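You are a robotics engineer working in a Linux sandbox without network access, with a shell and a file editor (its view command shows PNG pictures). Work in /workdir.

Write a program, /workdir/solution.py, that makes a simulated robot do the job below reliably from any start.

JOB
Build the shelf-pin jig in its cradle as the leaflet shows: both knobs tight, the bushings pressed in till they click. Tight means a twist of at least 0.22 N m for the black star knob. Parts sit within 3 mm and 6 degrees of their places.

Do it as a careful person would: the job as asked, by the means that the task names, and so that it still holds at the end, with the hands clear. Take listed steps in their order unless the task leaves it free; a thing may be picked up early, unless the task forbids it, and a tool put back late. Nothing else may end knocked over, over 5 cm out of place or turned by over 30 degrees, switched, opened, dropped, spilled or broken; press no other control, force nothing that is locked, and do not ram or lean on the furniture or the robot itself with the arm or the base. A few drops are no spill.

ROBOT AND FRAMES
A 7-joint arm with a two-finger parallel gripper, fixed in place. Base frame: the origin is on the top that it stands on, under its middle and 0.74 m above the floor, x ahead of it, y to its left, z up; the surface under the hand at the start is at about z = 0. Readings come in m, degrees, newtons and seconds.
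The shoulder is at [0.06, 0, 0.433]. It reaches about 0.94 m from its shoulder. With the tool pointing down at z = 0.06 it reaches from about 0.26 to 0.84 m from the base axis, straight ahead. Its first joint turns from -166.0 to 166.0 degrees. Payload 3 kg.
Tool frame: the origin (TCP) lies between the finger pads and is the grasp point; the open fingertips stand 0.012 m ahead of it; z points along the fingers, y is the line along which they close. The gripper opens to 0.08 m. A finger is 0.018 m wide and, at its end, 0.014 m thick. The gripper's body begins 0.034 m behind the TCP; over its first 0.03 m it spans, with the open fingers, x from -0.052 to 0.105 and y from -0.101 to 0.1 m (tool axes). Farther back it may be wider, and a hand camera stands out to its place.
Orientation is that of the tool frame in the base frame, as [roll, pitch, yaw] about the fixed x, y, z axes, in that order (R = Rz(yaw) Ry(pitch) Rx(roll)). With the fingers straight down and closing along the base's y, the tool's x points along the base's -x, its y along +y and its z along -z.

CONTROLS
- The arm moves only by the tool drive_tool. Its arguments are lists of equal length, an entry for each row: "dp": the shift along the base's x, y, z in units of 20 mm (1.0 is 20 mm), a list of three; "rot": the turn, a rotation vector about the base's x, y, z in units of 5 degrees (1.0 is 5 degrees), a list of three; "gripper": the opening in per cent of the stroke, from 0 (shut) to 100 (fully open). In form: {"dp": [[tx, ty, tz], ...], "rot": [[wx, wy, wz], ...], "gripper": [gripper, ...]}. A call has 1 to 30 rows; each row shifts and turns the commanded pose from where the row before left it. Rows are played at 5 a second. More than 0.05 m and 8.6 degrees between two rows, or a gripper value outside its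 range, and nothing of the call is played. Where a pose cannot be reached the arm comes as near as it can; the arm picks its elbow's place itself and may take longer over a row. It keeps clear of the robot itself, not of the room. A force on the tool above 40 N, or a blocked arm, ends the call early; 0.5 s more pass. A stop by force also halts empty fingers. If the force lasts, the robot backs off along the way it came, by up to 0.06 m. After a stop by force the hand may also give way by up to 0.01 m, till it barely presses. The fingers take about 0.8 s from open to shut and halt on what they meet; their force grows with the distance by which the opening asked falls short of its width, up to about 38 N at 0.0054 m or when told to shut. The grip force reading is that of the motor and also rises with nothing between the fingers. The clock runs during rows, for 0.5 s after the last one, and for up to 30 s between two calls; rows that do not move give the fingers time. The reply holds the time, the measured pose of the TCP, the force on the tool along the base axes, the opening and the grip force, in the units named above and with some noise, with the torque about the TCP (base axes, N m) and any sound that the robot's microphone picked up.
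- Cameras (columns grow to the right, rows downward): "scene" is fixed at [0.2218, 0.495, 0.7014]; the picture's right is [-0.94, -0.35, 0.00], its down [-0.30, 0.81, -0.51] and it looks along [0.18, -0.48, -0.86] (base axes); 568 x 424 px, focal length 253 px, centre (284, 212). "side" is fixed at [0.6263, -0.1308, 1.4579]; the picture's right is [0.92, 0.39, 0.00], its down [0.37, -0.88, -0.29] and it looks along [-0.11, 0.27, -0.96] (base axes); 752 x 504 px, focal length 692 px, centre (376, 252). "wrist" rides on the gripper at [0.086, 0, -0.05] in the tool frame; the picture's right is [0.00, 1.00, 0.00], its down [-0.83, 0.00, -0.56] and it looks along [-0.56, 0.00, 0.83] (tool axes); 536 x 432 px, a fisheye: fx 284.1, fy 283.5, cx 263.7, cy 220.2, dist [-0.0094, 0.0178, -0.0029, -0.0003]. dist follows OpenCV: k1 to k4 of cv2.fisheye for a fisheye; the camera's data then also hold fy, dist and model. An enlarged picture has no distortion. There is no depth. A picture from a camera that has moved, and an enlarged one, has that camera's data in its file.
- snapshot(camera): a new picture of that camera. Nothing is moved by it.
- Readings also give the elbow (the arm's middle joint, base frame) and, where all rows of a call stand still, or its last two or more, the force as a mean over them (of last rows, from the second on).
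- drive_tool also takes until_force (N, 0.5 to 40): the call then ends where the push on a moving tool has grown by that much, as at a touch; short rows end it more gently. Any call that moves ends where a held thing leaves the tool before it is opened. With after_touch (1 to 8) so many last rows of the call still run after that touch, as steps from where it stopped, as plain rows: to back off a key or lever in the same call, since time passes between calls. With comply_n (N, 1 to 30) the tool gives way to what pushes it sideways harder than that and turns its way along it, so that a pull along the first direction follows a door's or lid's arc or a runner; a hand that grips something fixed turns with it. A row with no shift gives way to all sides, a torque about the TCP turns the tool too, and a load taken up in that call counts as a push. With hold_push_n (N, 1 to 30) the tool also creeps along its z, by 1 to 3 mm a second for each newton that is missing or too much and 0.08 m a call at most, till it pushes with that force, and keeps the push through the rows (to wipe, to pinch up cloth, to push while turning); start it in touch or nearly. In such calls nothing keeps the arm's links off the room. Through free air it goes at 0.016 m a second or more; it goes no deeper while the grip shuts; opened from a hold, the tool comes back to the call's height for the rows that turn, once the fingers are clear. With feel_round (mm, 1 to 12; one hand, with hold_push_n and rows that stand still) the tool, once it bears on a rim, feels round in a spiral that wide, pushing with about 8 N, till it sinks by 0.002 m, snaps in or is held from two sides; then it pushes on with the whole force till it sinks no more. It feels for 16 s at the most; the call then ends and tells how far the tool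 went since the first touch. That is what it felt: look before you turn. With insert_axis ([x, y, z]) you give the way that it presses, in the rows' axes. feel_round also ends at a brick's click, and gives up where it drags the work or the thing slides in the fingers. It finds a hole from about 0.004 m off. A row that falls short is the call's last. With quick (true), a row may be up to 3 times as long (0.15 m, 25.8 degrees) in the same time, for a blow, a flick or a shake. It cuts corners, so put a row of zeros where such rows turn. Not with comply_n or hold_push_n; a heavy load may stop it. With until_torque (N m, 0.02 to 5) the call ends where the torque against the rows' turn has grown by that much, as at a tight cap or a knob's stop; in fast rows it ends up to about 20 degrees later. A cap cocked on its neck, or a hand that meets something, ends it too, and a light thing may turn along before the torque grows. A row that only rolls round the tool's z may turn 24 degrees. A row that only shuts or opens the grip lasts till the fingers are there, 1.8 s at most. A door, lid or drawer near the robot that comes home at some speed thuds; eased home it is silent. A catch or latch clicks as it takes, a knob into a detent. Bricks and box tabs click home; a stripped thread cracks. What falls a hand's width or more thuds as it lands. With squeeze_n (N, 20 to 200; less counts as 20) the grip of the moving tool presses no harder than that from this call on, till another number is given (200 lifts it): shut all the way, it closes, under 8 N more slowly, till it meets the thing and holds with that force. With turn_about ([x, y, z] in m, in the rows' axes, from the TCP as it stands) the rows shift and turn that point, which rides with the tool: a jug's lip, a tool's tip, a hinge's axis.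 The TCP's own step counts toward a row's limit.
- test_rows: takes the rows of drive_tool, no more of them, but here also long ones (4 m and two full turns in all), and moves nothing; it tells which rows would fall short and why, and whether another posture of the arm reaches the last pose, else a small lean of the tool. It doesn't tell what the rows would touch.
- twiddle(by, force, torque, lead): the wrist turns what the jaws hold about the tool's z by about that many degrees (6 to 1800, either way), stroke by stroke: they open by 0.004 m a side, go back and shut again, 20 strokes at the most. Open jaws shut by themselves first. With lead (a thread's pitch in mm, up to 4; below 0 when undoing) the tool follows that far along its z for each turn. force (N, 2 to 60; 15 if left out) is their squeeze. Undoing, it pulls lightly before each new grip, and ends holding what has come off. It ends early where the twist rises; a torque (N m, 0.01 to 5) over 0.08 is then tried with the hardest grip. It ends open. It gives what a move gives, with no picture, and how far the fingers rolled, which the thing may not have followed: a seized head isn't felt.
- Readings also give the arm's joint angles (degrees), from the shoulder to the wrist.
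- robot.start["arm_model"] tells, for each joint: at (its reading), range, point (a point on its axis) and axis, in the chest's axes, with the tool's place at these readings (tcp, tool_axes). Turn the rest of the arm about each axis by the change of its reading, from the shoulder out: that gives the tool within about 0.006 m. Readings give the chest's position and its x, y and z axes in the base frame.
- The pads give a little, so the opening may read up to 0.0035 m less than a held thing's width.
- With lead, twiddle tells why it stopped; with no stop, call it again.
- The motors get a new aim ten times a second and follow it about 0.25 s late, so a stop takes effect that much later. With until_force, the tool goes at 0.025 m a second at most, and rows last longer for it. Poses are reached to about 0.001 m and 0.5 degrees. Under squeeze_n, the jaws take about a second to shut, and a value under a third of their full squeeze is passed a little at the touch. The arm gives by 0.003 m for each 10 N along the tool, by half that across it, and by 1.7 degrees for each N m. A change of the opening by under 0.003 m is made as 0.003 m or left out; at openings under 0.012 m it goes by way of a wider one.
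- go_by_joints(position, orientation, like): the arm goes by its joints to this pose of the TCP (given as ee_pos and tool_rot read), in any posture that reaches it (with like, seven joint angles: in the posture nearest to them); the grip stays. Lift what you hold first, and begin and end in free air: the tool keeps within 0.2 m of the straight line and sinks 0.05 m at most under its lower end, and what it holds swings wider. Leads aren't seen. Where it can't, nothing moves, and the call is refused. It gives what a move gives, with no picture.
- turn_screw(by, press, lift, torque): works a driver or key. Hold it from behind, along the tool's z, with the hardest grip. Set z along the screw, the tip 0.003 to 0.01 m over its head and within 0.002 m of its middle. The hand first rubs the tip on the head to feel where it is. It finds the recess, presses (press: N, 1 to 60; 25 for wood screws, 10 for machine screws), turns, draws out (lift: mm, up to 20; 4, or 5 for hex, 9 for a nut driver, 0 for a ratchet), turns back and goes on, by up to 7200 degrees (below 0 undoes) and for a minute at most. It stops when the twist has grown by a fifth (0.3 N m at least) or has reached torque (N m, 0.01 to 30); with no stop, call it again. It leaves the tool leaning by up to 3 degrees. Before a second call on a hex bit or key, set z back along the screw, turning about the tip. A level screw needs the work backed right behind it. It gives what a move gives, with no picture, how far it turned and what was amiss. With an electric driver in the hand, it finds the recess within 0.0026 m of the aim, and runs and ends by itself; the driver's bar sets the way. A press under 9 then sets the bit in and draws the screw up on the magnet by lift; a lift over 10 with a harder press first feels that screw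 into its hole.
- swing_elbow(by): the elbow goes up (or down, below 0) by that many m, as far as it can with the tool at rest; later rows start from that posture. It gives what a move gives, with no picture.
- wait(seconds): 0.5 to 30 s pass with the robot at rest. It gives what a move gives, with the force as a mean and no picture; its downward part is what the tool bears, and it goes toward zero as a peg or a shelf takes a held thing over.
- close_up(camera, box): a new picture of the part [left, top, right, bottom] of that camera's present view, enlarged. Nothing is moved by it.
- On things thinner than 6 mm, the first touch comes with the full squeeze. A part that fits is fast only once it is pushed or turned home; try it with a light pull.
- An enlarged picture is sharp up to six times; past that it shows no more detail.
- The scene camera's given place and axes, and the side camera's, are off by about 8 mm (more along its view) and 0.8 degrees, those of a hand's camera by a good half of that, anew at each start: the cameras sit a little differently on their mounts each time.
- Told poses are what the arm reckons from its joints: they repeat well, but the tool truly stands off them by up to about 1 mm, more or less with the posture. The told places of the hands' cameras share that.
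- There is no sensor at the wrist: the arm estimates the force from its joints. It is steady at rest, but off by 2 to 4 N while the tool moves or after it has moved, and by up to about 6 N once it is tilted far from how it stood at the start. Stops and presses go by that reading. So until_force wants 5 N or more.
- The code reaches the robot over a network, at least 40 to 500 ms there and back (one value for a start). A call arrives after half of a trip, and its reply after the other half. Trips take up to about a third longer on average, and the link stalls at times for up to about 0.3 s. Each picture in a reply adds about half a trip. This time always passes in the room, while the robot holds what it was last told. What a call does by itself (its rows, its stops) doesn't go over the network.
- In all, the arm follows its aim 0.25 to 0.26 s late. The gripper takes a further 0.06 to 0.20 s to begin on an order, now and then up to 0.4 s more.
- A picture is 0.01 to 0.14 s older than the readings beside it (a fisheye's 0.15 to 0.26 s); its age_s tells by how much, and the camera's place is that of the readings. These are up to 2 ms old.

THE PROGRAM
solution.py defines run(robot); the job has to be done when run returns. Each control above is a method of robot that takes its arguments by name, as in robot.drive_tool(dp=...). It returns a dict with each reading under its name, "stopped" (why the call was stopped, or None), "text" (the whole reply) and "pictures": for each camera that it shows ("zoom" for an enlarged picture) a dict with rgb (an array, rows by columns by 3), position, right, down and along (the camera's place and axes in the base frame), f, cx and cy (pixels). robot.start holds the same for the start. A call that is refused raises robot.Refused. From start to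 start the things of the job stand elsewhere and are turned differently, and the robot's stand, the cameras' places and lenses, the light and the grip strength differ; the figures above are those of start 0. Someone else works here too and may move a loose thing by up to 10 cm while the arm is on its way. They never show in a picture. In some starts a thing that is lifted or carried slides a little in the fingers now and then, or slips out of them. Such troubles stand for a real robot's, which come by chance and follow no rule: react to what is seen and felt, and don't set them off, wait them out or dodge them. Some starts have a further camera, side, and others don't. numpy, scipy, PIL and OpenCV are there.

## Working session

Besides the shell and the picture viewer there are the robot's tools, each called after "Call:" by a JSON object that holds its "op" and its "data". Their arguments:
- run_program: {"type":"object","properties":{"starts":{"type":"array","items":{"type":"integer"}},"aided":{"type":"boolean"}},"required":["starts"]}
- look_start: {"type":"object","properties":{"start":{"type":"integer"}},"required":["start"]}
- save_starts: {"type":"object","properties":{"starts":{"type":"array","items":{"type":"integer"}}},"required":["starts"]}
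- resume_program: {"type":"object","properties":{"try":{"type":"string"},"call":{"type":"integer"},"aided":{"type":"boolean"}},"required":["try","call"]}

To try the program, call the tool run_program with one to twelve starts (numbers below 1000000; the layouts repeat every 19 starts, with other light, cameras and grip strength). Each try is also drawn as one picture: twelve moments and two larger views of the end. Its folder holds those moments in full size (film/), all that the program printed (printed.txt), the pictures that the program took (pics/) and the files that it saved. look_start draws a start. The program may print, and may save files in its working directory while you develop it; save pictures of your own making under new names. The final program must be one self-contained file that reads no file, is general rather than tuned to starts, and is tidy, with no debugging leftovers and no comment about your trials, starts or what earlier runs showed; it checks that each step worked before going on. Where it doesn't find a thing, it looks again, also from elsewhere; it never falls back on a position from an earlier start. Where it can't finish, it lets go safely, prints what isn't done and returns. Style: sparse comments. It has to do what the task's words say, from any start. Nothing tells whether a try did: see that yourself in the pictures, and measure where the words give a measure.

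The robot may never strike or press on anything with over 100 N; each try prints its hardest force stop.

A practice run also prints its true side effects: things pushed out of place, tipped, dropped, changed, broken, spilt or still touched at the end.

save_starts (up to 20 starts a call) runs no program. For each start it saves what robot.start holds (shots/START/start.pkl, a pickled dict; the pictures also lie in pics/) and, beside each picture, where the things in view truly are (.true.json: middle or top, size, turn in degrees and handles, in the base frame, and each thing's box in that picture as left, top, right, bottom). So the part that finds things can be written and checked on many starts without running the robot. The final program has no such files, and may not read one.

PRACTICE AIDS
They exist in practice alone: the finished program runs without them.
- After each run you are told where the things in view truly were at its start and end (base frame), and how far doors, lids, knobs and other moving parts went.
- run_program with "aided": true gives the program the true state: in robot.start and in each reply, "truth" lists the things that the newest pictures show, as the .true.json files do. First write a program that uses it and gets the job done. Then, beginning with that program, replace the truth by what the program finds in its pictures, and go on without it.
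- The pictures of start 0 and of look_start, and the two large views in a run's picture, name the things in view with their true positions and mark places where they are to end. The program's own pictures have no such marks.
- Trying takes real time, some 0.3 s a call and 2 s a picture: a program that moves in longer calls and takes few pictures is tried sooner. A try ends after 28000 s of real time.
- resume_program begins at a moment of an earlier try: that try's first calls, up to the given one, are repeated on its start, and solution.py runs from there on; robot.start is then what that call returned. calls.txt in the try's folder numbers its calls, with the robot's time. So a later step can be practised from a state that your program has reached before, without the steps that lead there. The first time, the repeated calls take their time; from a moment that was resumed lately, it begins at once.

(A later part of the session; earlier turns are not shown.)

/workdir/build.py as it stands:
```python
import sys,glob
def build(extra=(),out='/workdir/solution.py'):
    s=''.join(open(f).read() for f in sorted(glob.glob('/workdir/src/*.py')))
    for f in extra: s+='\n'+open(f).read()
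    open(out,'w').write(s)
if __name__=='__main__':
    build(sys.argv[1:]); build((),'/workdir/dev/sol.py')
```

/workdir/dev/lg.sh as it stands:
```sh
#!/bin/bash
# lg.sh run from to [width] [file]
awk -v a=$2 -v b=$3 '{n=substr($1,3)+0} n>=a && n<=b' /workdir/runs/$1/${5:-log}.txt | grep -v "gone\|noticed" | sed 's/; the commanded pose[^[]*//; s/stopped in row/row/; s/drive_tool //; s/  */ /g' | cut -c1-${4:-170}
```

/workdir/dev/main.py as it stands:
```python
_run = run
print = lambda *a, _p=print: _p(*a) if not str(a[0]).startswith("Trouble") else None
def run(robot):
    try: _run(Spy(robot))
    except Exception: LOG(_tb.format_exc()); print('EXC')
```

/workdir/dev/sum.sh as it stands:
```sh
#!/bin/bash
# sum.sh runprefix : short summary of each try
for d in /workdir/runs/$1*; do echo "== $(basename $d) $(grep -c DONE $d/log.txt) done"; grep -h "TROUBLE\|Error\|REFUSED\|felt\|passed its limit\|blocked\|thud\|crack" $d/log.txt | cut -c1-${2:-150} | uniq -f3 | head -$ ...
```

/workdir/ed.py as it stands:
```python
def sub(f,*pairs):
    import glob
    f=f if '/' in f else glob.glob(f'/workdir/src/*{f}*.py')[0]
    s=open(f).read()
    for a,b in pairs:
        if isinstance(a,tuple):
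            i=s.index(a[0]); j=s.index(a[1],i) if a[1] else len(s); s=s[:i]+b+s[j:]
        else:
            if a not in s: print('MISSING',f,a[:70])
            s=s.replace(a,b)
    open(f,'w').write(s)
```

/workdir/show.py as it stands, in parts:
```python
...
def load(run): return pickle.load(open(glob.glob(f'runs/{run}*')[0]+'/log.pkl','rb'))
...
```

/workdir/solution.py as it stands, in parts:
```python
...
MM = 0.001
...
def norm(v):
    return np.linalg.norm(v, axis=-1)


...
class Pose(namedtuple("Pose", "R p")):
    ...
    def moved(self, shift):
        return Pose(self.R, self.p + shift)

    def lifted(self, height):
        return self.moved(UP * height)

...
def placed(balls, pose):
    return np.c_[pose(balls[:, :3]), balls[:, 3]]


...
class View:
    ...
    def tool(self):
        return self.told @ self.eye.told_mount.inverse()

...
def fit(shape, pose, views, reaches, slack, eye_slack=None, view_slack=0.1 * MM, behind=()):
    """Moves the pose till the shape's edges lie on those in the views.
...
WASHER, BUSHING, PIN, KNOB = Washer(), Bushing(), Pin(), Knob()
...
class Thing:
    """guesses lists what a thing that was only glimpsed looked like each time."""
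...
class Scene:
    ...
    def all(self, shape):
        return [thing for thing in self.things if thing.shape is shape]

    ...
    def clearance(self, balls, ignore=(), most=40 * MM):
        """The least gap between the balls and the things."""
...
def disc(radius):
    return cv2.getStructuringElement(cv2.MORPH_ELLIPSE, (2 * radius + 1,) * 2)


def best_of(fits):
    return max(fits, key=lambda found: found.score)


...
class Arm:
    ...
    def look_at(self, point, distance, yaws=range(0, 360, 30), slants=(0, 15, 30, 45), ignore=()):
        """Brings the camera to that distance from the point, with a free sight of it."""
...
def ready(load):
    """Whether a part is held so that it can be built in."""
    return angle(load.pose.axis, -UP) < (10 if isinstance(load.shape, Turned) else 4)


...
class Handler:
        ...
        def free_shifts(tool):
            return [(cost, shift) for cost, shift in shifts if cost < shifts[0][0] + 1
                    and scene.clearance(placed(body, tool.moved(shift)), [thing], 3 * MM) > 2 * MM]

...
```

```bash
cd /workdir; python3 - <<'E'
from ed import sub
sub('e_z_parts',
('''        mask = ndimage.binary_fill_holes(cv2.morphologyEx(np.uint8(kind[colour] > 0.5), cv2.MORPH_CLOSE, disc(1)) & free)
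''','''        mask = cv2.morphologyEx(np.uint8(kind[colour] > 0.5), cv2.MORPH_CLOSE, disc(1))
        mask = ndimage.binary_fill_holes(mask & free)
'''),
('''np.lib.stride_tricks.sliding_window_view(''','''sliding_window_view('''),
('''            rough = best_of(fit(shape, pose.moved(rise * height), views, [4, 2], [5, 5, 4, 5, 5, 5], view_slack=0.4 * MM)
                            for height in np.arange(8, min(-1, (blob.point - pose.p)[2] / MM - 12), -8))
''','''            starts = [pose.moved(rise * up) for up in np.arange(8, min(-1, (blob.point - pose.p)[2] / MM - 12), -8)]
            rough = best_of(fit(shape, start, views, [4, 2], [5, 5, 4, 5, 5, 5], view_slack=0.4 * MM)
                            for start in starts)
'''),
('''                        if norm((blob.point - point)[:2]) < 62 * MM and all(norm(blob.point - p) > 6 * MM for p in tried)]:
''','''                        if norm((blob.point - point)[:2]) < 62 * MM
                        and all(norm(blob.point - other) > 6 * MM for other in tried)]:
'''))
sub('a_geometry',('from scipy import ndimage\n','from numpy.lib.stride_tricks import sliding_window_view\nfrom scipy import ndimage\n'))
sub('f_arm',
('''        angles = Rotation.from_matrix(tool.R).as_euler("xyz", degrees=True)
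''','''        angles = Rotation.from_matrix(tool.R).as_euler("xyz", degrees=True).tolist()
'''),('orientation=angles.tolist()','orientation=angles'))
sub('g_survey',
('''        yaws = np.arange(0, 360, 30)
        for _ in range(count):
            if not any(self.arm.look_at(point, distance * further, yaws, (30, 18, 42, 5, 52)) for further in (1, 1.5, 2)):
''','''        yaws, slants = np.arange(0, 360, 30), (30, 18, 42, 5, 52)
        for _ in range(count):
            if not any(self.arm.look_at(point, distance * further, yaws, slants) for further in (1, 1.5, 2)):
'''),('for attempt in range(4)','for _ in range(4)'))
sub('h_handling',
('''        cost = (abs(needed - reached) / (1 if shape is PIN else 3) + (abs(pitch) + abs(reached)) / 25 + abs(held[1, 2]) * 25
                + 3 * (not ready(Thing(shape, Pose(held, point)))))
''','''        cost = (abs(needed - reached) / (1 if shape is PIN else 3) + (abs(pitch) + abs(reached)) / 25
                + abs(held[1, 2]) * 25 + 3 * (not ready(Thing(shape, Pose(held, point)))))
'''),
('''                    options += [(5 * cost + (abs(x) + abs(y) + abs(pitch)) / 20, tool) for cost, _ in free_shifts(tool)[:1]]
''','''                    for cost, _ in free_shifts(tool)[:1]:
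                        options.append((5 * cost + (abs(x) + abs(y) + abs(pitch)) / 20, tool))
'''))
sub('i_job',
('''        return next((rise for rise in np.arange(-2, 8.5, 0.5) * MM
                     if self.scene.clearance(placed(fingers, seat.lifted(rise)), touchable, 3 * MM) >= 2 * MM), 8.5 * MM)
''','''        for rise in np.arange(-2, 9, 0.5) * MM:
            if self.scene.clearance(placed(fingers, seat.lifted(rise)), touchable, 3 * MM) >= 2 * MM:
                break
        return rise
'''))
E
python3 final.py; grep -n "#" solution.py | grep -v "# ----"; python3 build.py dev/log.py dev/main.py
```

```text
UNUSED run
LOCAL edges {'camera'}
LOCAL hides {'camera'}
LOCAL matches {'score'}
2203 lines
240:# Colour directions in which the inside of an edge exceeds its outside.
651:        elif camera[2] < 80 * MM:  # In the hand's shade it may be darker than what is behind it.
1887:    if shape is PIN:  # On its red ring it has few edges, but it is red from the hole to its top.
2004:        touchable = self.scene.all(PLATE) if arm.load.shape is PIN else ()  # Let go early, the pin may bounce out.
```

Call:
{"op": "run_program", "data": {"starts": [50,51,53,54,55,56,57,58,60,66]}}

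```text
start 50: the program ran to its end; ended at 1435 s after 882 calls; force stops 0; side effects: none; picture: runs/035_start50/film.png
truly, at the start (base frame, m): studded maple fence middle [0.614, 0.071, 0.027], turned -158.0 degrees; blue guide plate middle [0.242, -0.111, 0.018], turned -41.0 degrees; red index pin middle [0.585, 0.342, 0.018], turned -145.0 degrees; white nylon washer middle [0.353, -0.024, 0.029], turned -134.0 degrees; white nylon washer middle [0.393, -0.062, 0.029], turned -134.0 degrees; steel drill bushing middle [0.71, 0.234, 0.011], turned -163.0 degrees; steel drill bushing middle [0.46, 0.211, 0.01], turned 53.0 degrees; steel drill bushing middle [0.845, 0.289, 0.011], turned -120.0 degrees; steel drill bushing middle [0.515, 0.285, 0.011], turned 86.0 degrees; steel drill bushing middle [0.567, 0.467, 0.011], turned 127.0 degrees; black star knob middle [0.342, 0.079, 0.014], turned 24.0 degrees; black star knob middle [0.377, 0.125, 0.017], turned -44.0 degrees; jig leaflet middle [0.705, -0.126, 0.133], turned -133.0 degrees; plate rest middle [0.242, -0.111, 0.006], turned -131.0 degrees; knob holder middle [0.32, 0.007, 0.017], turned -134.0 degrees
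truly, at the end (base frame, m): studded maple fence middle [0.544, 0.166, 0.039], turned -132.0 degrees; blue guide plate middle [0.53, 0.178, 0.044], turned -132.0 degrees; red index pin middle [0.465, 0.13, 0.055], turned 136.0 degrees; white nylon washer middle [0.623, 0.255, 0.053], turned -44.0 degrees; white nylon washer middle [0.465, 0.079, 0.053], turned -93.0 degrees; steel drill bushing middle [0.507, 0.177, 0.049], turned 140.0 degrees; steel drill bushing middle [0.571, 0.249, 0.049], turned 118.0 degrees; steel drill bushing middle [0.485, 0.153, 0.049], turned -113.0 degrees; steel drill bushing middle [0.528, 0.201, 0.049], turned 21.0 degrees; steel drill bushing middle [0.549, 0.225, 0.049], turned 93.0 degrees; black star knob middle [0.466, 0.077, 0.067], turned -48.0 degrees; black star knob middle [0.623, 0.254, 0.067], turned -19.0 degrees; knob holder middle [0.32, 0.006, 0.017], turned -133.0 degrees; jig leaflet middle [0.705, -0.126, 0.133], turned -133.0 degrees; plate rest middle [0.242, -0.111, 0.006], turned -131.0 degrees
The jig is built.

start 51: the program ran to its end; ended at 1376 s after 898 calls; force stops 2, the hardest at 52 N; side effects: none; picture: runs/035_start51/film.png
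truly, at the start (base frame, m): studded maple fence middle [0.451, 0.112, 0.027], turned 143.0 degrees; blue guide plate middle [0.627, -0.288, 0.018], turned 17.0 degrees; red index pin middle [0.247, 0.153, 0.018], turned 59.0 degrees; white nylon washer middle [0.513, -0.136, 0.029], turned -40.0 degrees; white nylon washer middle [0.549, -0.094, 0.029], turned -40.0 degrees; steel drill bushing middle [0.242, -0.108, 0.011], turned 60.0 degrees; steel drill bushing middle [0.255, 0.347, 0.011], turned 50.0 degrees; steel drill bushing middle [0.292, 0.199, 0.011], turned 97.0 degrees; steel drill bushing middle [0.177, 0.049, 0.011], turned -130.0 degrees; steel drill bushing middle [0.33, 0.167, 0.009], turned 168.0 degrees; black star knob middle [0.36, -0.076, 0.011], turned -165.0 degrees; black star knob middle [0.269, 0.022, 0.011], turned -153.0 degrees; knob holder middle [0.484, -0.171, 0.017], turned -40.0 degrees; plate rest middle [0.627, -0.288, 0.006], turned -73.0 degrees
truly, at the end (base frame, m): studded maple fence middle [0.386, 0.047, 0.039], turned 137.0 degrees; blue guide plate middle [0.373, 0.034, 0.044], turned -43.0 degrees; red index pin middle [0.419, -0.033, 0.055], turned 99.0 degrees; white nylon washer middle [0.299, 0.127, 0.053], turned -14.0 degrees; white nylon washer middle [0.472, -0.034, 0.053], turned 146.0 degrees; steel drill bushing middle [0.396, -0.011, 0.049], turned 10.0 degrees; steel drill bushing middle [0.35, 0.033, 0.049], turned -142.0 degrees; steel drill bushing middle [0.373, 0.011, 0.049], turned 99.0 degrees; steel drill bushing middle [0.303, 0.077, 0.049], turned 96.0 degrees; steel drill bushing middle [0.326, 0.055, 0.049], turned 154.0 degrees; black star knob middle [0.299, 0.126, 0.067], turned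 -112.0 degrees; black star knob middle [0.472, -0.034, 0.067], turned -96.0 degrees; knob holder middle [0.484, -0.171, 0.017], turned -40.0 degrees; jig leaflet middle [0.552, 0.31, 0.133], turned -42.0 degrees; plate rest middle [0.627, -0.288, 0.006], turned -73.0 degrees
The jig is built.

start 53: the program ran to its end; ended at 1351 s after 773 calls; force stops 2, the hardest at 40 N; side effects: none; picture: runs/035_start53/film.png
truly, at the start (base frame, m): studded maple fence middle [0.49, -0.071, 0.027], turned -137.0 degrees; blue guide plate middle [0.147, -0.39, 0.01], turned -131.0 degrees; red index pin middle [0.517, 0.141, 0.018], turned 70.0 degrees; white nylon washer middle [0.356, -0.247, 0.029], turned -137.0 degrees; white nylon washer middle [0.393, -0.288, 0.029], turned -137.0 degrees; steel drill bushing middle [0.358, 0.01, 0.011], turned 18.0 degrees; steel drill bushing middle [0.721, 0.098, 0.009], turned -166.0 degrees; steel drill bushing middle [0.68, 0.324, 0.011], turned -174.0 degrees; steel drill bushing middle [0.315, -0.003, 0.011], turned -118.0 degrees; steel drill bushing middle [0.653, 0.029, 0.011], turned 141.0 degrees; black star knob middle [0.38, -0.084, 0.023], turned 154.0 degrees; black star knob middle [0.252, 0.043, 0.011], turned -141.0 degrees; bushing holder middle [0.633, 0.164, 0.009], turned -140.0 degrees
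truly, at the end (base frame, m): studded maple fence middle [0.436, -0.022, 0.039], turned -140.0 degrees; blue guide plate middle [0.425, -0.007, 0.044], turned -140.0 degrees; red index pin middle [0.352, -0.045, 0.055], turned 159.0 degrees; white nylon washer middle [0.345, -0.097, 0.053], turned 149.0 degrees; white nylon washer middle [0.528, 0.053, 0.053], turned -141.0 degrees; steel drill bushing middle [0.451, 0.036, 0.049], turned 66.0 degrees; steel drill bushing middle [0.427, 0.016, 0.049], turned 115.0 degrees; steel drill bushing middle [0.377, -0.025, 0.049], turned 126.0 degrees; steel drill bushing middle [0.476, 0.057, 0.049], turned 74.0 degrees; steel drill bushing middle [0.402, -0.005, 0.049], turned 66.0 degrees; black star knob middle [0.526, 0.054, 0.067], turned 142.0 degrees; black star knob middle [0.346, -0.096, 0.067], turned 54.0 degrees; knob holder middle [0.325, -0.215, 0.017], turned -137.0 degrees; jig leaflet middle [0.654, -0.16, 0.133], turned -135.0 degrees; plate rest middle [0.183, -0.32, 0.006], turned -125.0 degrees
The jig is built.

start 54: the program ran to its end; ended at 1550 s after 855 calls; force stops 0; side effects: none; picture: runs/035_start54/film.png
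truly, at the start (base frame, m): studded maple fence middle [0.535, 0.015, 0.027], turned -136.0 degrees; blue guide plate middle [0.167, -0.209, 0.014], turned -140.0 degrees; red index pin middle [0.622, 0.014, 0.018], turned 123.0 degrees; white nylon washer middle [0.364, -0.097, 0.029], turned -133.0 degrees; white nylon washer middle [0.405, -0.134, 0.029], turned -133.0 degrees; steel drill bushing middle [0.641, 0.173, 0.011], turned 107.0 degrees; steel drill bushing middle [0.365, 0.251, 0.011], turned 169.0 degrees; steel drill bushing middle [0.807, 0.271, 0.017], turned -86.0 degrees; steel drill bushing middle [0.464, 0.326, 0.011], turned -13.0 degrees; steel drill bushing middle [0.505, 0.198, 0.011], turned -73.0 degrees; black star knob middle [0.435, -0.258, 0.011], turned -93.0 degrees; black star knob middle [0.318, 0.145, 0.011], turned 145.0 degrees; knob holder middle [0.331, -0.066, 0.017], turned -133.0 degrees; plate rest middle [0.241, -0.197, 0.006], turned -134.0 degrees; jig leaflet middle [0.754, -0.075, 0.133], turned -125.0 degrees
truly, at the end (base frame, m): studded maple fence middle [0.494, 0.073, 0.039], turned -134.0 degrees; blue guide plate middle [0.481, 0.085, 0.044], turned -134.0 degrees; red index pin middle [0.414, 0.04, 0.055], turned 79.0 degrees; white nylon washer middle [0.576, 0.159, 0.053], turned -36.0 degrees; white nylon washer middle [0.413, -0.011, 0.053], turned -131.0 degrees; steel drill bushing middle [0.502, 0.132, 0.049], turned 138.0 degrees; steel drill bushing middle [0.458, 0.086, 0.049], turned 78.0 degrees; steel drill bushing middle [0.436, 0.063, 0.049], turned -72.0 degrees; steel drill bushing middle [0.524, 0.155, 0.049], turned -85.0 degrees; steel drill bushing middle [0.48, 0.109, 0.049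], turned -123.0 degrees; black star knob middle [0.414, -0.012, 0.067], turned -12.0 degrees; black star knob middle [0.576, 0.158, 0.067], turned -88.0 degrees; knob holder middle [0.331, -0.066, 0.017], turned -133.0 degrees; jig leaflet middle [0.754, -0.075, 0.133], turned -125.0 degrees; plate rest middle [0.241, -0.197, 0.006], turned -134.0 degrees
The jig is built.

start 55: the program ran to its end; ended at 1496 s after 994 calls; force stops 0; side effects: none; picture: runs/035_start55/film.png
truly, at the start (base frame, m): studded maple fence middle [0.355, 0.463, 0.027], turned -90.0 degrees; blue guide plate middle [0.296, 0.057, 0.018], turned -14.0 degrees; red index pin middle [0.395, 0.414, 0.018], turned -169.0 degrees; white nylon washer middle [0.332, 0.206, 0.029], turned -88.0 degrees; white nylon washer middle [0.387, 0.207, 0.029], turned -88.0 degrees; steel drill bushing middle [0.061, 0.568, 0.011], turned 70.0 degrees; steel drill bushing middle [0.41, 0.684, 0.011], turned -7.0 degrees; steel drill bushing middle [0.144, 0.751, 0.011], turned -2.0 degrees; steel drill bushing middle [0.163, 0.555, 0.011], turned 140.0 degrees; steel drill bushing middle [0.021, 0.522, 0.011], turned -155.0 degrees; black star knob middle [0.419, 0.312, 0.011], turned -31.0 degrees; black star knob middle [0.377, 0.139, 0.016], turned 171.0 degrees; knob holder middle [0.287, 0.204, 0.017], turned -88.0 degrees; jig leaflet middle [0.573, 0.392, 0.133], turned -89.0 degrees; plate rest middle [0.296, 0.057, 0.006], turned -104.0 degrees; bushing holder middle [0.275, 0.714, 0.009], turned -90.0 degrees
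truly, at the end (base frame, m): studded maple fence middle [0.292, 0.443, 0.039], turned -90.0 degrees; blue guide plate middle [0.275, 0.443, 0.044], turned -90.0 degrees; red index pin middle [0.257, 0.363, 0.055], turned 174.0 degrees; white nylon washer middle [0.292, 0.325, 0.053], turned -65.0 degrees; white nylon washer middle [0.294, 0.561, 0.053], turned -90.0 degrees; steel drill bushing middle [0.258, 0.459, 0.049], turned 115.0 degrees; steel drill bushing middle [0.259, 0.523, 0.049], turned 74.0 degrees; steel drill bushing middle [0.258, 0.427, 0.049], turned -28.0 degrees; steel drill bushing middle [0.258, 0.491, 0.049], turned 11.0 degrees; steel drill bushing middle [0.258, 0.395, 0.049], turned -176.0 degrees; black star knob middle [0.291, 0.325, 0.067], turned 173.0 degrees; black star knob middle [0.293, 0.56, 0.067], turned -106.0 degrees; knob holder middle [0.287, 0.204, 0.017], turned -88.0 degrees; jig leaflet middle [0.573, 0.392, 0.133], turned -89.0 degrees; plate rest middle [0.296, 0.057, 0.006], turned -104.0 degrees
The jig is built.

start 56: the program ran to its end; ended at 1482 s after 809 calls; force stops 2, the hardest at 47 N; side effects: none; picture: runs/035_start56/film.png
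truly, at the start (base frame, m): studded maple fence middle [0.435, 0.002, 0.027], turned 55.0 degrees; blue guide plate middle [0.171, -0.259, 0.018], turned -26.0 degrees; red index pin middle [0.691, 0.175, 0.018], turned -50.0 degrees; white nylon washer middle [0.299, -0.19, 0.029], turned -125.0 degrees; white nylon washer middle [0.344, -0.221, 0.029], turned -125.0 degrees; steel drill bushing middle [0.609, 0.106, 0.011], turned 113.0 degrees; steel drill bushing middle [0.332, 0.198, 0.011], turned -103.0 degrees; steel drill bushing middle [0.687, 0.355, 0.011], turned -133.0 degrees; steel drill bushing middle [0.335, 0.131, 0.011], turned 31.0 degrees; steel drill bushing middle [0.439, 0.243, 0.011], turned -52.0 degrees; black star knob middle [0.222, 0.13, 0.011], turned -152.0 degrees; black star knob middle [0.389, 0.068, 0.023], turned 4.0 degrees; knob holder middle [0.262, -0.164, 0.017], turned -125.0 degrees; jig leaflet middle [0.676, -0.071, 0.133], turned -133.0 degrees; plate rest middle [0.171, -0.259, 0.006], turned -116.0 degrees
truly, at the end (base frame, m): studded maple fence middle [0.408, 0.068, 0.039], turned 50.0 degrees; blue guide plate middle [0.395, 0.079, 0.044], turned -130.0 degrees; red index pin middle [0.33, 0.028, 0.055], turned 104.0 degrees; white nylon washer middle [0.484, 0.157, 0.053], turned 13.0 degrees; white nylon washer middle [0.333, -0.022, 0.053], turned 165.0 degrees; steel drill bushing middle [0.392, 0.102, 0.049], turned 151.0 degrees; steel drill bushing middle [0.371, 0.077, 0.049], turned 152.0 degrees; steel drill bushing middle [0.351, 0.053, 0.049], turned 165.0 degrees; steel drill bushing middle [0.433, 0.151, 0.049], turned 44.0 degrees; steel drill bushing middle [0.413, 0.126, 0.049], turned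 -123.0 degrees; black star knob middle [0.334, -0.023, 0.067], turned 10.0 degrees; black star knob middle [0.485, 0.158, 0.067], turned -18.0 degrees; jig leaflet middle [0.676, -0.071, 0.133], turned -133.0 degrees; knob holder middle [0.262, -0.164, 0.017], turned -125.0 degrees; bushing holder middle [0.568, 0.286, 0.009], turned -130.0 degrees
The jig is built.

start 57: the program ran to its end; ended at 1379 s after 865 calls; force stops 0; side effects: none; picture: runs/035_start57/film.png
truly, at the start (base frame, m): studded maple fence middle [0.487, 0.087, 0.027], turned 20.0 degrees; blue guide plate middle [0.792, 0.352, 0.018], turned 105.0 degrees; red index pin middle [0.418, 0.398, 0.018], turned 23.0 degrees; white nylon washer middle [0.669, 0.338, 0.029], turned 1.0 degrees; white nylon washer middle [0.668, 0.393, 0.029], turned 1.0 degrees; steel drill bushing middle [0.305, 0.406, 0.011], turned 129.0 degrees; steel drill bushing middle [0.105, 0.466, 0.011], turned 149.0 degrees; steel drill bushing middle [0.358, 0.378, 0.011], turned 142.0 degrees; steel drill bushing middle [0.255, 0.406, 0.011], turned 55.0 degrees; steel drill bushing middle [0.304, 0.328, 0.011], turned -171.0 degrees; black star knob middle [0.591, 0.342, 0.011], turned -143.0 degrees; black star knob middle [0.446, 0.266, 0.023], turned 78.0 degrees; knob holder middle [0.67, 0.293, 0.017], turned 1.0 degrees; jig leaflet middle [0.477, 0.582, 0.133], turned 8.0 degrees; plate rest middle [0.792, 0.352, 0.006], turned 15.0 degrees; bushing holder middle [0.155, 0.266, 0.009], turned 1.0 degrees
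truly, at the end (base frame, m): studded maple fence middle [0.425, 0.288, 0.039], turned 1.0 degrees; blue guide plate middle [0.425, 0.27, 0.044], turned 1.0 degrees; red index pin middle [0.505, 0.255, 0.055], turned -62.0 degrees; white nylon washer middle [0.306, 0.286, 0.053], turned -31.0 degrees; white nylon washer middle [0.542, 0.289, 0.053], turned 7.0 degrees; steel drill bushing middle [0.442, 0.253, 0.049], turned 166.0 degrees; steel drill bushing middle [0.474, 0.254, 0.049], turned 151.0 degrees; steel drill bushing middle [0.378, 0.252, 0.049], turned -176.0 degrees; steel drill bushing middle [0.41, 0.253, 0.049], turned 104.0 degrees; steel drill bushing middle [0.346, 0.252, 0.049], turned 111.0 degrees; black star knob middle [0.542, 0.289, 0.067], turned 161.0 degrees; black star knob middle [0.306, 0.286, 0.067], turned -170.0 degrees; knob holder middle [0.67, 0.293, 0.017], turned 1.0 degrees; jig leaflet middle [0.477, 0.582, 0.133], turned 8.0 degrees; plate rest middle [0.792, 0.352, 0.006], turned 15.0 degrees
The jig is built.

start 58: the program ran to its end; ended at 1403 s after 873 calls; force stops 0; side effects: none; picture: runs/035_start58/film.png
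truly, at the start (base frame, m): studded maple fence middle [0.349, 0.392, 0.027], turned 175.0 degrees; blue guide plate middle [0.87, 0.198, 0.012], turned -21.0 degrees; red index pin middle [0.21, 0.334, 0.018], turned -90.0 degrees; white nylon washer middle [0.626, 0.236, 0.029], turned -23.0 degrees; white nylon washer middle [0.648, 0.287, 0.029], turned -23.0 degrees; steel drill bushing middle [-0.004, 0.258, 0.009], turned 56.0 degrees; steel drill bushing middle [0.226, 0.298, 0.011], turned -169.0 degrees; steel drill bushing middle [0.185, 0.113, 0.011], turned -130.0 degrees; steel drill bushing middle [0.378, 0.119, 0.011], turned -44.0 degrees; steel drill bushing middle [0.266, 0.308, 0.009], turned 64.0 degrees; black star knob middle [0.322, 0.077, 0.011], turned 17.0 degrees; black star knob middle [0.458, 0.127, 0.011], turned -176.0 degrees; bushing holder middle [0.084, 0.257, 0.009], turned -21.0 degrees
truly, at the end (base frame, m): studded maple fence middle [0.386, 0.251, 0.039], turned 177.0 degrees; blue guide plate middle [0.386, 0.233, 0.044], turned -2.0 degrees; red index pin middle [0.465, 0.213, 0.055], turned -89.0 degrees; white nylon washer middle [0.268, 0.257, 0.053], turned -75.0 degrees; white nylon washer middle [0.503, 0.245, 0.053], turned -32.0 degrees; steel drill bushing middle [0.433, 0.214, 0.049], turned 10.0 degrees; steel drill bushing middle [0.337, 0.218, 0.049], turned -125.0 degrees; steel drill bushing middle [0.305, 0.22, 0.049], turned -148.0 degrees; steel drill bushing middle [0.369, 0.217, 0.049], turned 33.0 degrees; steel drill bushing middle [0.401, 0.216, 0.049], turned -141.0 degrees; black star knob middle [0.503, 0.244, 0.067], turned -103.0 degrees; black star knob middle [0.267, 0.256, 0.067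], turned -175.0 degrees; knob holder middle [0.609, 0.194, 0.017], turned -23.0 degrees; jig leaflet middle [0.514, 0.551, 0.133], turned -11.0 degrees; plate rest middle [0.784, 0.202, 0.006], turned -7.0 degrees
The jig is built.

start 60: the program ran to its end; ended at 1228 s after 803 calls; force stops 0; side effects: none; picture: runs/035_start60/film.png
truly, at the start (base frame, m): studded maple fence middle [0.603, 0.079, 0.027], turned 65.0 degrees; blue guide plate middle [0.337, -0.219, 0.014], turned -31.0 degrees; red index pin middle [0.4, 0.3, 0.018], turned 88.0 degrees; white nylon washer middle [0.405, -0.019, 0.029], turned -130.0 degrees; white nylon washer middle [0.447, -0.054, 0.029], turned -130.0 degrees; steel drill bushing middle [0.766, 0.216, 0.011], turned 131.0 degrees; steel drill bushing middle [0.541, 0.372, 0.011], turned 172.0 degrees; steel drill bushing middle [0.671, 0.256, 0.011], turned -25.0 degrees; steel drill bushing middle [0.498, 0.4, 0.011], turned -32.0 degrees; steel drill bushing middle [0.531, 0.31, 0.011], turned 168.0 degrees; black star knob middle [0.485, 0.183, 0.023], turned -27.0 degrees; black star knob middle [0.42, 0.032, 0.025], turned 141.0 degrees; plate rest middle [0.299, -0.116, 0.006], turned -130.0 degrees; knob holder middle [0.371, 0.01, 0.017], turned -130.0 degrees; jig leaflet middle [0.753, -0.057, 0.133], turned -131.0 degrees
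truly, at the end (base frame, m): studded maple fence middle [0.534, 0.169, 0.039], turned 50.0 degrees; blue guide plate middle [0.521, 0.18, 0.044], turned -130.0 degrees; red index pin middle [0.457, 0.129, 0.055], turned 7.0 degrees; white nylon washer middle [0.46, 0.079, 0.053], turned -97.0 degrees; white nylon washer middle [0.61, 0.26, 0.053], turned -94.0 degrees; steel drill bushing middle [0.477, 0.154, 0.049], turned -128.0 degrees; steel drill bushing middle [0.518, 0.203, 0.049], turned 112.0 degrees; steel drill bushing middle [0.559, 0.252, 0.049], turned -11.0 degrees; steel drill bushing middle [0.538, 0.228, 0.049], turned -40.0 degrees; steel drill bushing middle [0.497, 0.179, 0.049], turned 118.0 degrees; black star knob middle [0.61, 0.261, 0.067], turned 42.0 degrees; black star knob middle [0.46, 0.079, 0.067], turned 8.0 degrees; knob holder middle [0.371, 0.01, 0.017], turned -130.0 degrees; plate rest middle [0.299, -0.116, 0.006], turned -130.0 degrees; jig leaflet middle [0.753, -0.057, 0.133], turned -131.0 degrees
The jig is built.

start 66: the program ran to its end; ended at 1401 s after 815 calls; force stops 1, the hardest at 46 N; side effects: none; picture: runs/035_start66/film.png
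truly, at the start (base frame, m): studded maple fence middle [0.438, -0.046, 0.027], turned -135.0 degrees; blue guide plate middle [0.077, -0.267, 0.018], turned -64.0 degrees; red index pin middle [0.383, 0.156, 0.018], turned -103.0 degrees; white nylon washer middle [0.223, -0.203, 0.029], turned -138.0 degrees; white nylon washer middle [0.26, -0.244, 0.029], turned -138.0 degrees; steel drill bushing middle [0.512, 0.28, 0.01], turned 48.0 degrees; steel drill bushing middle [0.742, 0.135, 0.011], turned -32.0 degrees; steel drill bushing middle [0.557, 0.389, 0.011], turned 86.0 degrees; steel drill bushing middle [0.651, 0.281, 0.011], turned -104.0 degrees; steel drill bushing middle [0.353, 0.272, 0.011], turned 78.0 degrees; black star knob middle [0.217, -0.104, 0.011], turned -64.0 degrees; black star knob middle [0.272, 0.023, 0.011], turned 35.0 degrees; jig leaflet middle [0.597, -0.185, 0.133], turned -133.0 degrees; knob holder middle [0.193, -0.169, 0.017], turned -138.0 degrees
truly, at the end (base frame, m): studded maple fence middle [0.396, -0.003, 0.039], turned -139.0 degrees; blue guide plate middle [0.385, 0.01, 0.044], turned -139.0 degrees; red index pin middle [0.313, -0.029, 0.055], turned -45.0 degrees; white nylon washer middle [0.484, 0.075, 0.053], turned -77.0 degrees; white nylon washer middle [0.308, -0.081, 0.053], turned -102.0 degrees; steel drill bushing middle [0.434, 0.075, 0.049], turned 169.0 degrees; steel drill bushing middle [0.41, 0.054, 0.049], turned -28.0 degrees; steel drill bushing middle [0.361, 0.012, 0.049], turned 7.0 degrees; steel drill bushing middle [0.337, -0.008, 0.049], turned 1.0 degrees; steel drill bushing middle [0.386, 0.033, 0.049], turned 124.0 degrees; black star knob middle [0.306, -0.081, 0.067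], turned -166.0 degrees; black star knob middle [0.484, 0.073, 0.067], turned -123.0 degrees; jig leaflet middle [0.597, -0.185, 0.133], turned -133.0 degrees; knob holder middle [0.193, -0.169, 0.017], turned -138.0 degrees; bushing holder middle [0.579, 0.186, 0.009], turned -133.0 degrees
The jig is built.
```

```bash
cd /workdir; dev/sum.sh 035 140 30 | grep -v "until_force': 33\|felt"; grep -n "located fence" runs/035_start56/log.txt runs/035_start57/log.txt; ls runs | head -12; ls runs/00[1-4]*/pics | head -40
```

```text
== 035_start50 18 done
[c73 128s v25] TROUBLE the fence slipped out of the fingers
== 035_start51 18 done
[c72 112s v21] REFUSED go_by_joints it found no way there; nothing moved [-22.   4.  35. 158.  92.   0.  12.] [0.43 0.01 0.21]
[c301 440s v74] TROUBLE the washer is not where it was
== 035_start53 18 done
== 035_start54 18 done
[c459 946s v117] TROUBLE the fingers missed the bushing
[c695 1304s v173] TROUBLE the bushing slipped out of the fingers
== 035_start55 18 done
[c126 180s v37] TROUBLE the guide plate does not sit right
[c604 1002s v150] TROUBLE the guide plate has left its place
== 035_start56 18 done
[c628 1208s v153] TROUBLE the bushing slipped out of the fingers
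== 035_start57 18 done
[c312 451s v85] TROUBLE the fingers missed the knob
[c558 980s v143] TROUBLE the bushing is not where it was
[c636 1084s v164] TROUBLE the bushing slipped out of the fingers
== 035_start58 18 done
== 035_start60 18 done
[c430 672s v114] TROUBLE the knob is not where it was
== 035_start66 18 done
[c79 142s v26] REFUSED go_by_joints it found no way there; nothing moved [  18.   15.  -47.  158.  -86.   -7. -102.] [ 0.39 -0.1   0.16]
[c160 271s v44] REFUSED go_by_joints it found no way there; nothing moved [-52.   9. -37. 153. -85.  -5.  95.] [ 0.15 -0.4   0.21]
[c290 459s v75] REFUSED go_by_joints it found no way there; nothing moved [  -4.   17.   17.  152.   46.    3. -129.] [0.48 0.06 0.15]
runs/035_start56/log.txt:21:[c100 185s v32] located fence [435.22   1.77  12.8 ] yaw 54.76 tilt 0.2 score 0.82
runs/035_start56/log.txt:30:[c134 238s v39] located fence [408.86  67.32  24.9 ] yaw 50.11 tilt 0.3 score 0.78
runs/035_start57/log.txt:21:[c88 143s v28] located fence [487.36  86.29  13.41] yaw 20.20 tilt 0.0 score 0.80
runs/035_start57/log.txt:30:[c118 181s v35] located fence [424.88 287.36  25.6 ] yaw 0.86 tilt 0.1 score 0.79
002_start0
004_start0
005_start0
006_start0
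007_start0
008_start1
008_start2
008_start3
008_start4
008_start5
008_start6
009_start1
001_zoom.png
```

```bash
cd /workdir; dev/lg.sh 035_start55 100 150 170 | tail -14; dev/lg.sh 035_start55 590 620 170;  python3 - <<'E'
import pickle,cv2,numpy as np,glob
ims=[]
for r,ks in (('035_start56',(29,31)),('035_start57',(25,27))):
    for k in ks:
        d=pickle.load(open(f'runs/{r}/v{k:03d}.pkl','rb')); im=cv2.imdecode(d['rgb'],1)[:,:,::-1]
        s=min(700/im.shape[1],450/im.shape[0]); im=cv2.resize(im,None,fx=s,fy=s)
        c=np.zeros((450,700,3),np.uint8); c[:im.shape[0],:im.shape[1]]=im; ims.append(c)
cv2.imwrite('m1.png',np.vstack([np.hstack(ims[:2]),np.hstack(ims[2:])]))
print(glob.glob('runs/00[1-7]*/pics/*')[:30])
E
```

```text
[c112 161s v33] in hand [-0.04 -0.48 7.42] yaw 179.93 tilt 178.7 score 0.62 [-0.01 0.02 -1. ] 57.9
[c114 165s v33] {'until_force': 7} [274.2 444. 78.8] F [-0.3 -1.4 -0.9] w 57.9 row 4: asked
[c115 170s v33] {'hold_push_n': 8, 'feel_round': 3, 'insert_axis': [0, 0, -1]} [275.8 442.6 66.7] F [-0.3 0.7 -1.9] w 57.9 row 2: it sank and bears again, or is held from
[c115 170s v33] felt [ 2.49 -1.86 15.31]
[c115 170s v33] lowered [ 2.49 -1.86 15.31]
[c126 180s v37] located guide plate [274.73 443.44 59.63] yaw -88.19 tilt 6.2@103 score 0.69
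[c126 180s v37] seated [ 0.5 1.69 15.65] yaw 0.93 tilt 6.2@-168
[c126 180s v37] TROUBLE the guide plate does not sit right
[c134 188s v41] located guide plate [274.88 443.59 59.6 ] yaw -88.22 tilt 6.1@102 score 0.69
[c137 193s v41] grasp guide plate [274.88 443.59 59.6 ] yaw -88.22 tilt 6.1@102 tool [274.72 444.32 66.56] yaw 91.78 tilt 173.9@-78 [ 53.3 27.9 10.2 131.7 -19.7 26.7 -191
[c139 194s v42] last look [275.78 442.1 59.1 ] yaw -88.22 tilt 6.1@102 score 0.69
[c142 202s v42] gripped 58 [0.46 0.55 6.4 ] yaw 179.83 tilt 179.9
[c146 207s v43] in hand [ 0.34 -0.44 6.12] yaw 179.97 tilt 179.4 score 0.65 [-0. 0.01 -1. ] 57.9
[c148 208s v43] bring [273.42 443.59 59.1 ] yaw 90.86 tilt 179.4 [ 51.6 28.7 9.9 135.7 -19.1 16.9 -192.2]
[c592 993s v146] gripped 18.1 [-0.01 0.59 13.14] yaw 134.83 tilt 179.6
[c596 996s v147] in hand [-1.34 -0.07 14.13] yaw 134.88 tilt 179.5 score 0.75 [ 0. -0.01 -1. ] 18.1
[c598 998s v147] bring [253.4 523.01 74.11] yaw -74.24 tilt 179.5 [ 73.7 31.1 -3.6 124.5 4.2 24.2 -38.9]
[c604 1002s v150] in hand [-1.24 -0.1 14.06] yaw 134.84 tilt 179.7 score 0.77 [ 0. -0.01 -1. ] 18.1
[c604 1002s v150] target [-1.89 0.47 0.02] 0.1192
[c604 1002s v150] TROUBLE the guide plate has left its place
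[c608 1007s v150] bring [253.06 523.12 74.03] yaw -89.28 tilt 179.7 [ 75.9 31.4 -5.5 124. 5.7 24.9 -24.9]
[c614 1011s v153] in hand [-1.22 -0.09 14.03] yaw 134.95 tilt 179.7 score 0.77 [ 0. -0. -1.] 18.1
[c614 1011s v153] target [1.37 2.62 0.05] 0.1275
[c614 1011s v153] TROUBLE the guide plate has left its place
['runs/002_start0/pics/001_zoom.png']
```

View /workdir/m1.png

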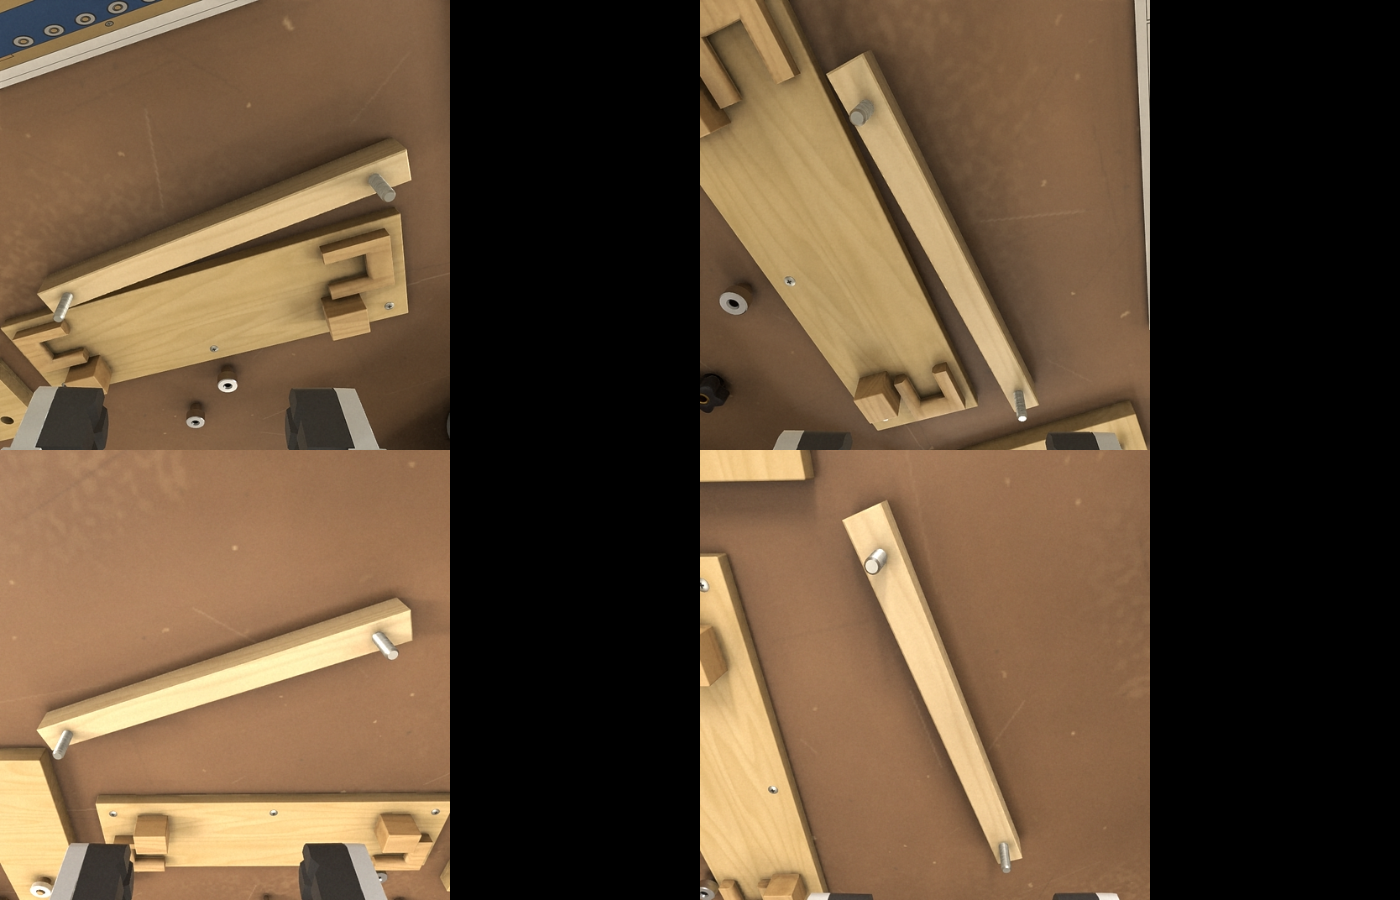

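```bash
cd /workdir; dev/lg.sh 035_start55 0 112 170 | grep -i "calib\|fence\|seated\|level"; dev/lg.sh 035_start55 148 175 170; dev/lg.sh 035_start55 175 1000 150 | grep "target\|TROUBLE\|felt\|lowered\|seen in\|DONE" | grep -v "seen in" | cut -c1-90
```

```text
[c30 38s v12] calibration [272.8 443.84 -0.02] yaw -89.15 tilt 0.0 score 0.65 4 [ -8.47 -0.84 -10.07] [-0.06 0.98 -1.21]
[c30 38s v12] calibration [272.81 443.84 -0.02] yaw -89.13 tilt 0.0 score 0.65 4 [ -8.59 -0.91 -10.1 ] [-0.08 1.01 -1.22]
[c42 54s v15] fence [353.15 465.37 14.35] yaw 91.02 tilt 0.1 score 0.74
[c50 76s v19] located fence [354.73 465.38 13.41] yaw 91.06 tilt 0.3 score 0.77
[c53 85s v19] grasp fence [354.73 465.38 13.41] yaw 91.06 tilt 0.3 tool [354.97 465.36 21.9 ] yaw -88.94 tilt 171.8@-180 [ 45.8 40.1 9.3 118.4 1.2 26.8 -38.9]
[c80 116s v26] located fence [291.13 444.16 25.82] yaw 90.88 tilt 0.0 score 0.73
[c80 116s v26] seated [0.04 0.52 0.84] yaw 0.01 tilt 0.0
[c80 116s v26] level [-0.07 -0.62 0. ] yaw 0.01 tilt 0.0
[c80 116s v26] DONE fence
[c148 208s v43] bring [273.42 443.59 59.1 ] yaw 90.86 tilt 179.4 [ 51.6 28.7 9.9 135.7 -19.1 16.9 -192.2]
[c151 210s v44] in hand [ 0.45 -0.4 6.09] yaw 179.95 tilt 179.3 score 0.65 [-0. 0.01 -1. ] 57.9
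[c153 214s v44] {'until_force': 7} [273.6 444.4 77.5] F [ 0.6 0.2 -0.5] w 57.9 row 5: asked
[c154 220s v44] {'hold_push_n': 8, 'feel_round': 3, 'insert_axis': [0, 0, -1]} [272.9 442.2 50.3] F [-0.8 -0.3 -3.1] w 57.9 row 2: it sank and bears again, or is held fro
[c154 220s v44] felt [-0.51 -1.29 0.23]
[c154 220s v44] lowered [-0.51 -1.29 0.23]
[c165 230s v48] located guide plate [271.52 444.65 44.66] yaw -89.15 tilt 0.2 score 0.71
[c165 230s v48] seated [-0.76 -1.5 0.68] yaw -0.04 tilt 0.2
[c165 230s v48] level [-0.72 -1.59 0. ] yaw -0.01 tilt 0.0
[c165 230s v48] DONE guide plate
[c173 239s v52] recognised washer [387.18 207.93 31.4 ] yaw 31.21 tilt 2.1@156 score 0.46 [washer; bushing] 
[c193 265s v57] target [0.71 1.23 0.12] 0.5988
[c196 271s v57] lowered [ 0.22 -0.33 3.12]
[c201 276s v58] DONE washer 1
[c231 310s v67] target [-2.64 -0.75 0.06] 0.7544
[c234 316s v67] lowered [ 0.68 -0.3 0.93]
[c239 320s v68] DONE washer 2
[c338 456s v91] target [ 0.63 -0. 0.05] 0.6929
[c419 668s v106] DONE knob 1
[c487 757s v122] target [-0.31 -0.3 -0.01] 0.3473
[c576 971s v141] DONE knob 2
[c604 1002s v150] target [-1.89 0.47 0.02] 0.1192
[c604 1002s v150] TROUBLE the guide plate has left its place
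[c614 1011s v153] target [1.37 2.62 0.05] 0.1275
[c614 1011s v153] TROUBLE the guide plate has left its place
[c672 1091s v167] target [1.29 0.26 0.03] 0.09307
[c672 1091s v167] TROUBLE the guide plate has left its place
[c682 1099s v170] target [1.23 0.35 0.03] 0.09684
[c682 1099s v170] TROUBLE the guide plate has left its place
[c692 1108s v173] target [1.33 0.55 0.03] 0.1016
[c692 1108s v173] TROUBLE the guide plate has left its place
[c747 1178s v187] target [ 2.45 -1.56 0.04] 0.6355
[c750 1184s v187] lowered [ 0.46 0.35 -0.8 ]
[c755 1189s v188] DONE bushing 1
[c762 1201s v188] DONE click 1
[c794 1241s v197] target [ 1.34 -2.76 0.06] 0.1122
[c794 1241s v197] TROUBLE the guide plate has left its place
[c804 1250s v200] target [ 3.94 -1.89 0.04] 0.6786
[c807 1256s v200] lowered [ 0. -0.01 -0.77]
[c812 1260s v201] DONE bushing 2
[c819 1272s v201] DONE click 2
[c847 1303s v210] target [ 3.88 -1.64 0.04] 0.6682
[c850 1314s v210] felt [ 0.4 -1.25 -3.41]
[c850 1314s v210] lowered [ 0.4 -1.25 -3.41]
[c855 1319s v211] DONE bushing 3
[c862 1331s v211] DONE click 3
[c892 1367s v220] target [3.26 1.6 0.04] 0.6879
[c895 1373s v220] lowered [ 0.37 0.33 -0.7 ]
[c900 1377s v221] DONE bushing 4
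[c907 1389s v221] DONE click 4
[c935 1421s v230] target [4.38 1.35 0.15] 0.7217
[c938 1427s v230] lowered [ 0.12 -0.47 -0.76]
[c943 1432s v231] DONE bushing 5
[c950 1444s v231] DONE click 5
[c978 1473s v240] target [1.57 1.04 0.15] 0.7837
[c981 1479s v240] lowered [-0.1 0.03 0.35]
[c993 1491s v244] DONE index pin
```

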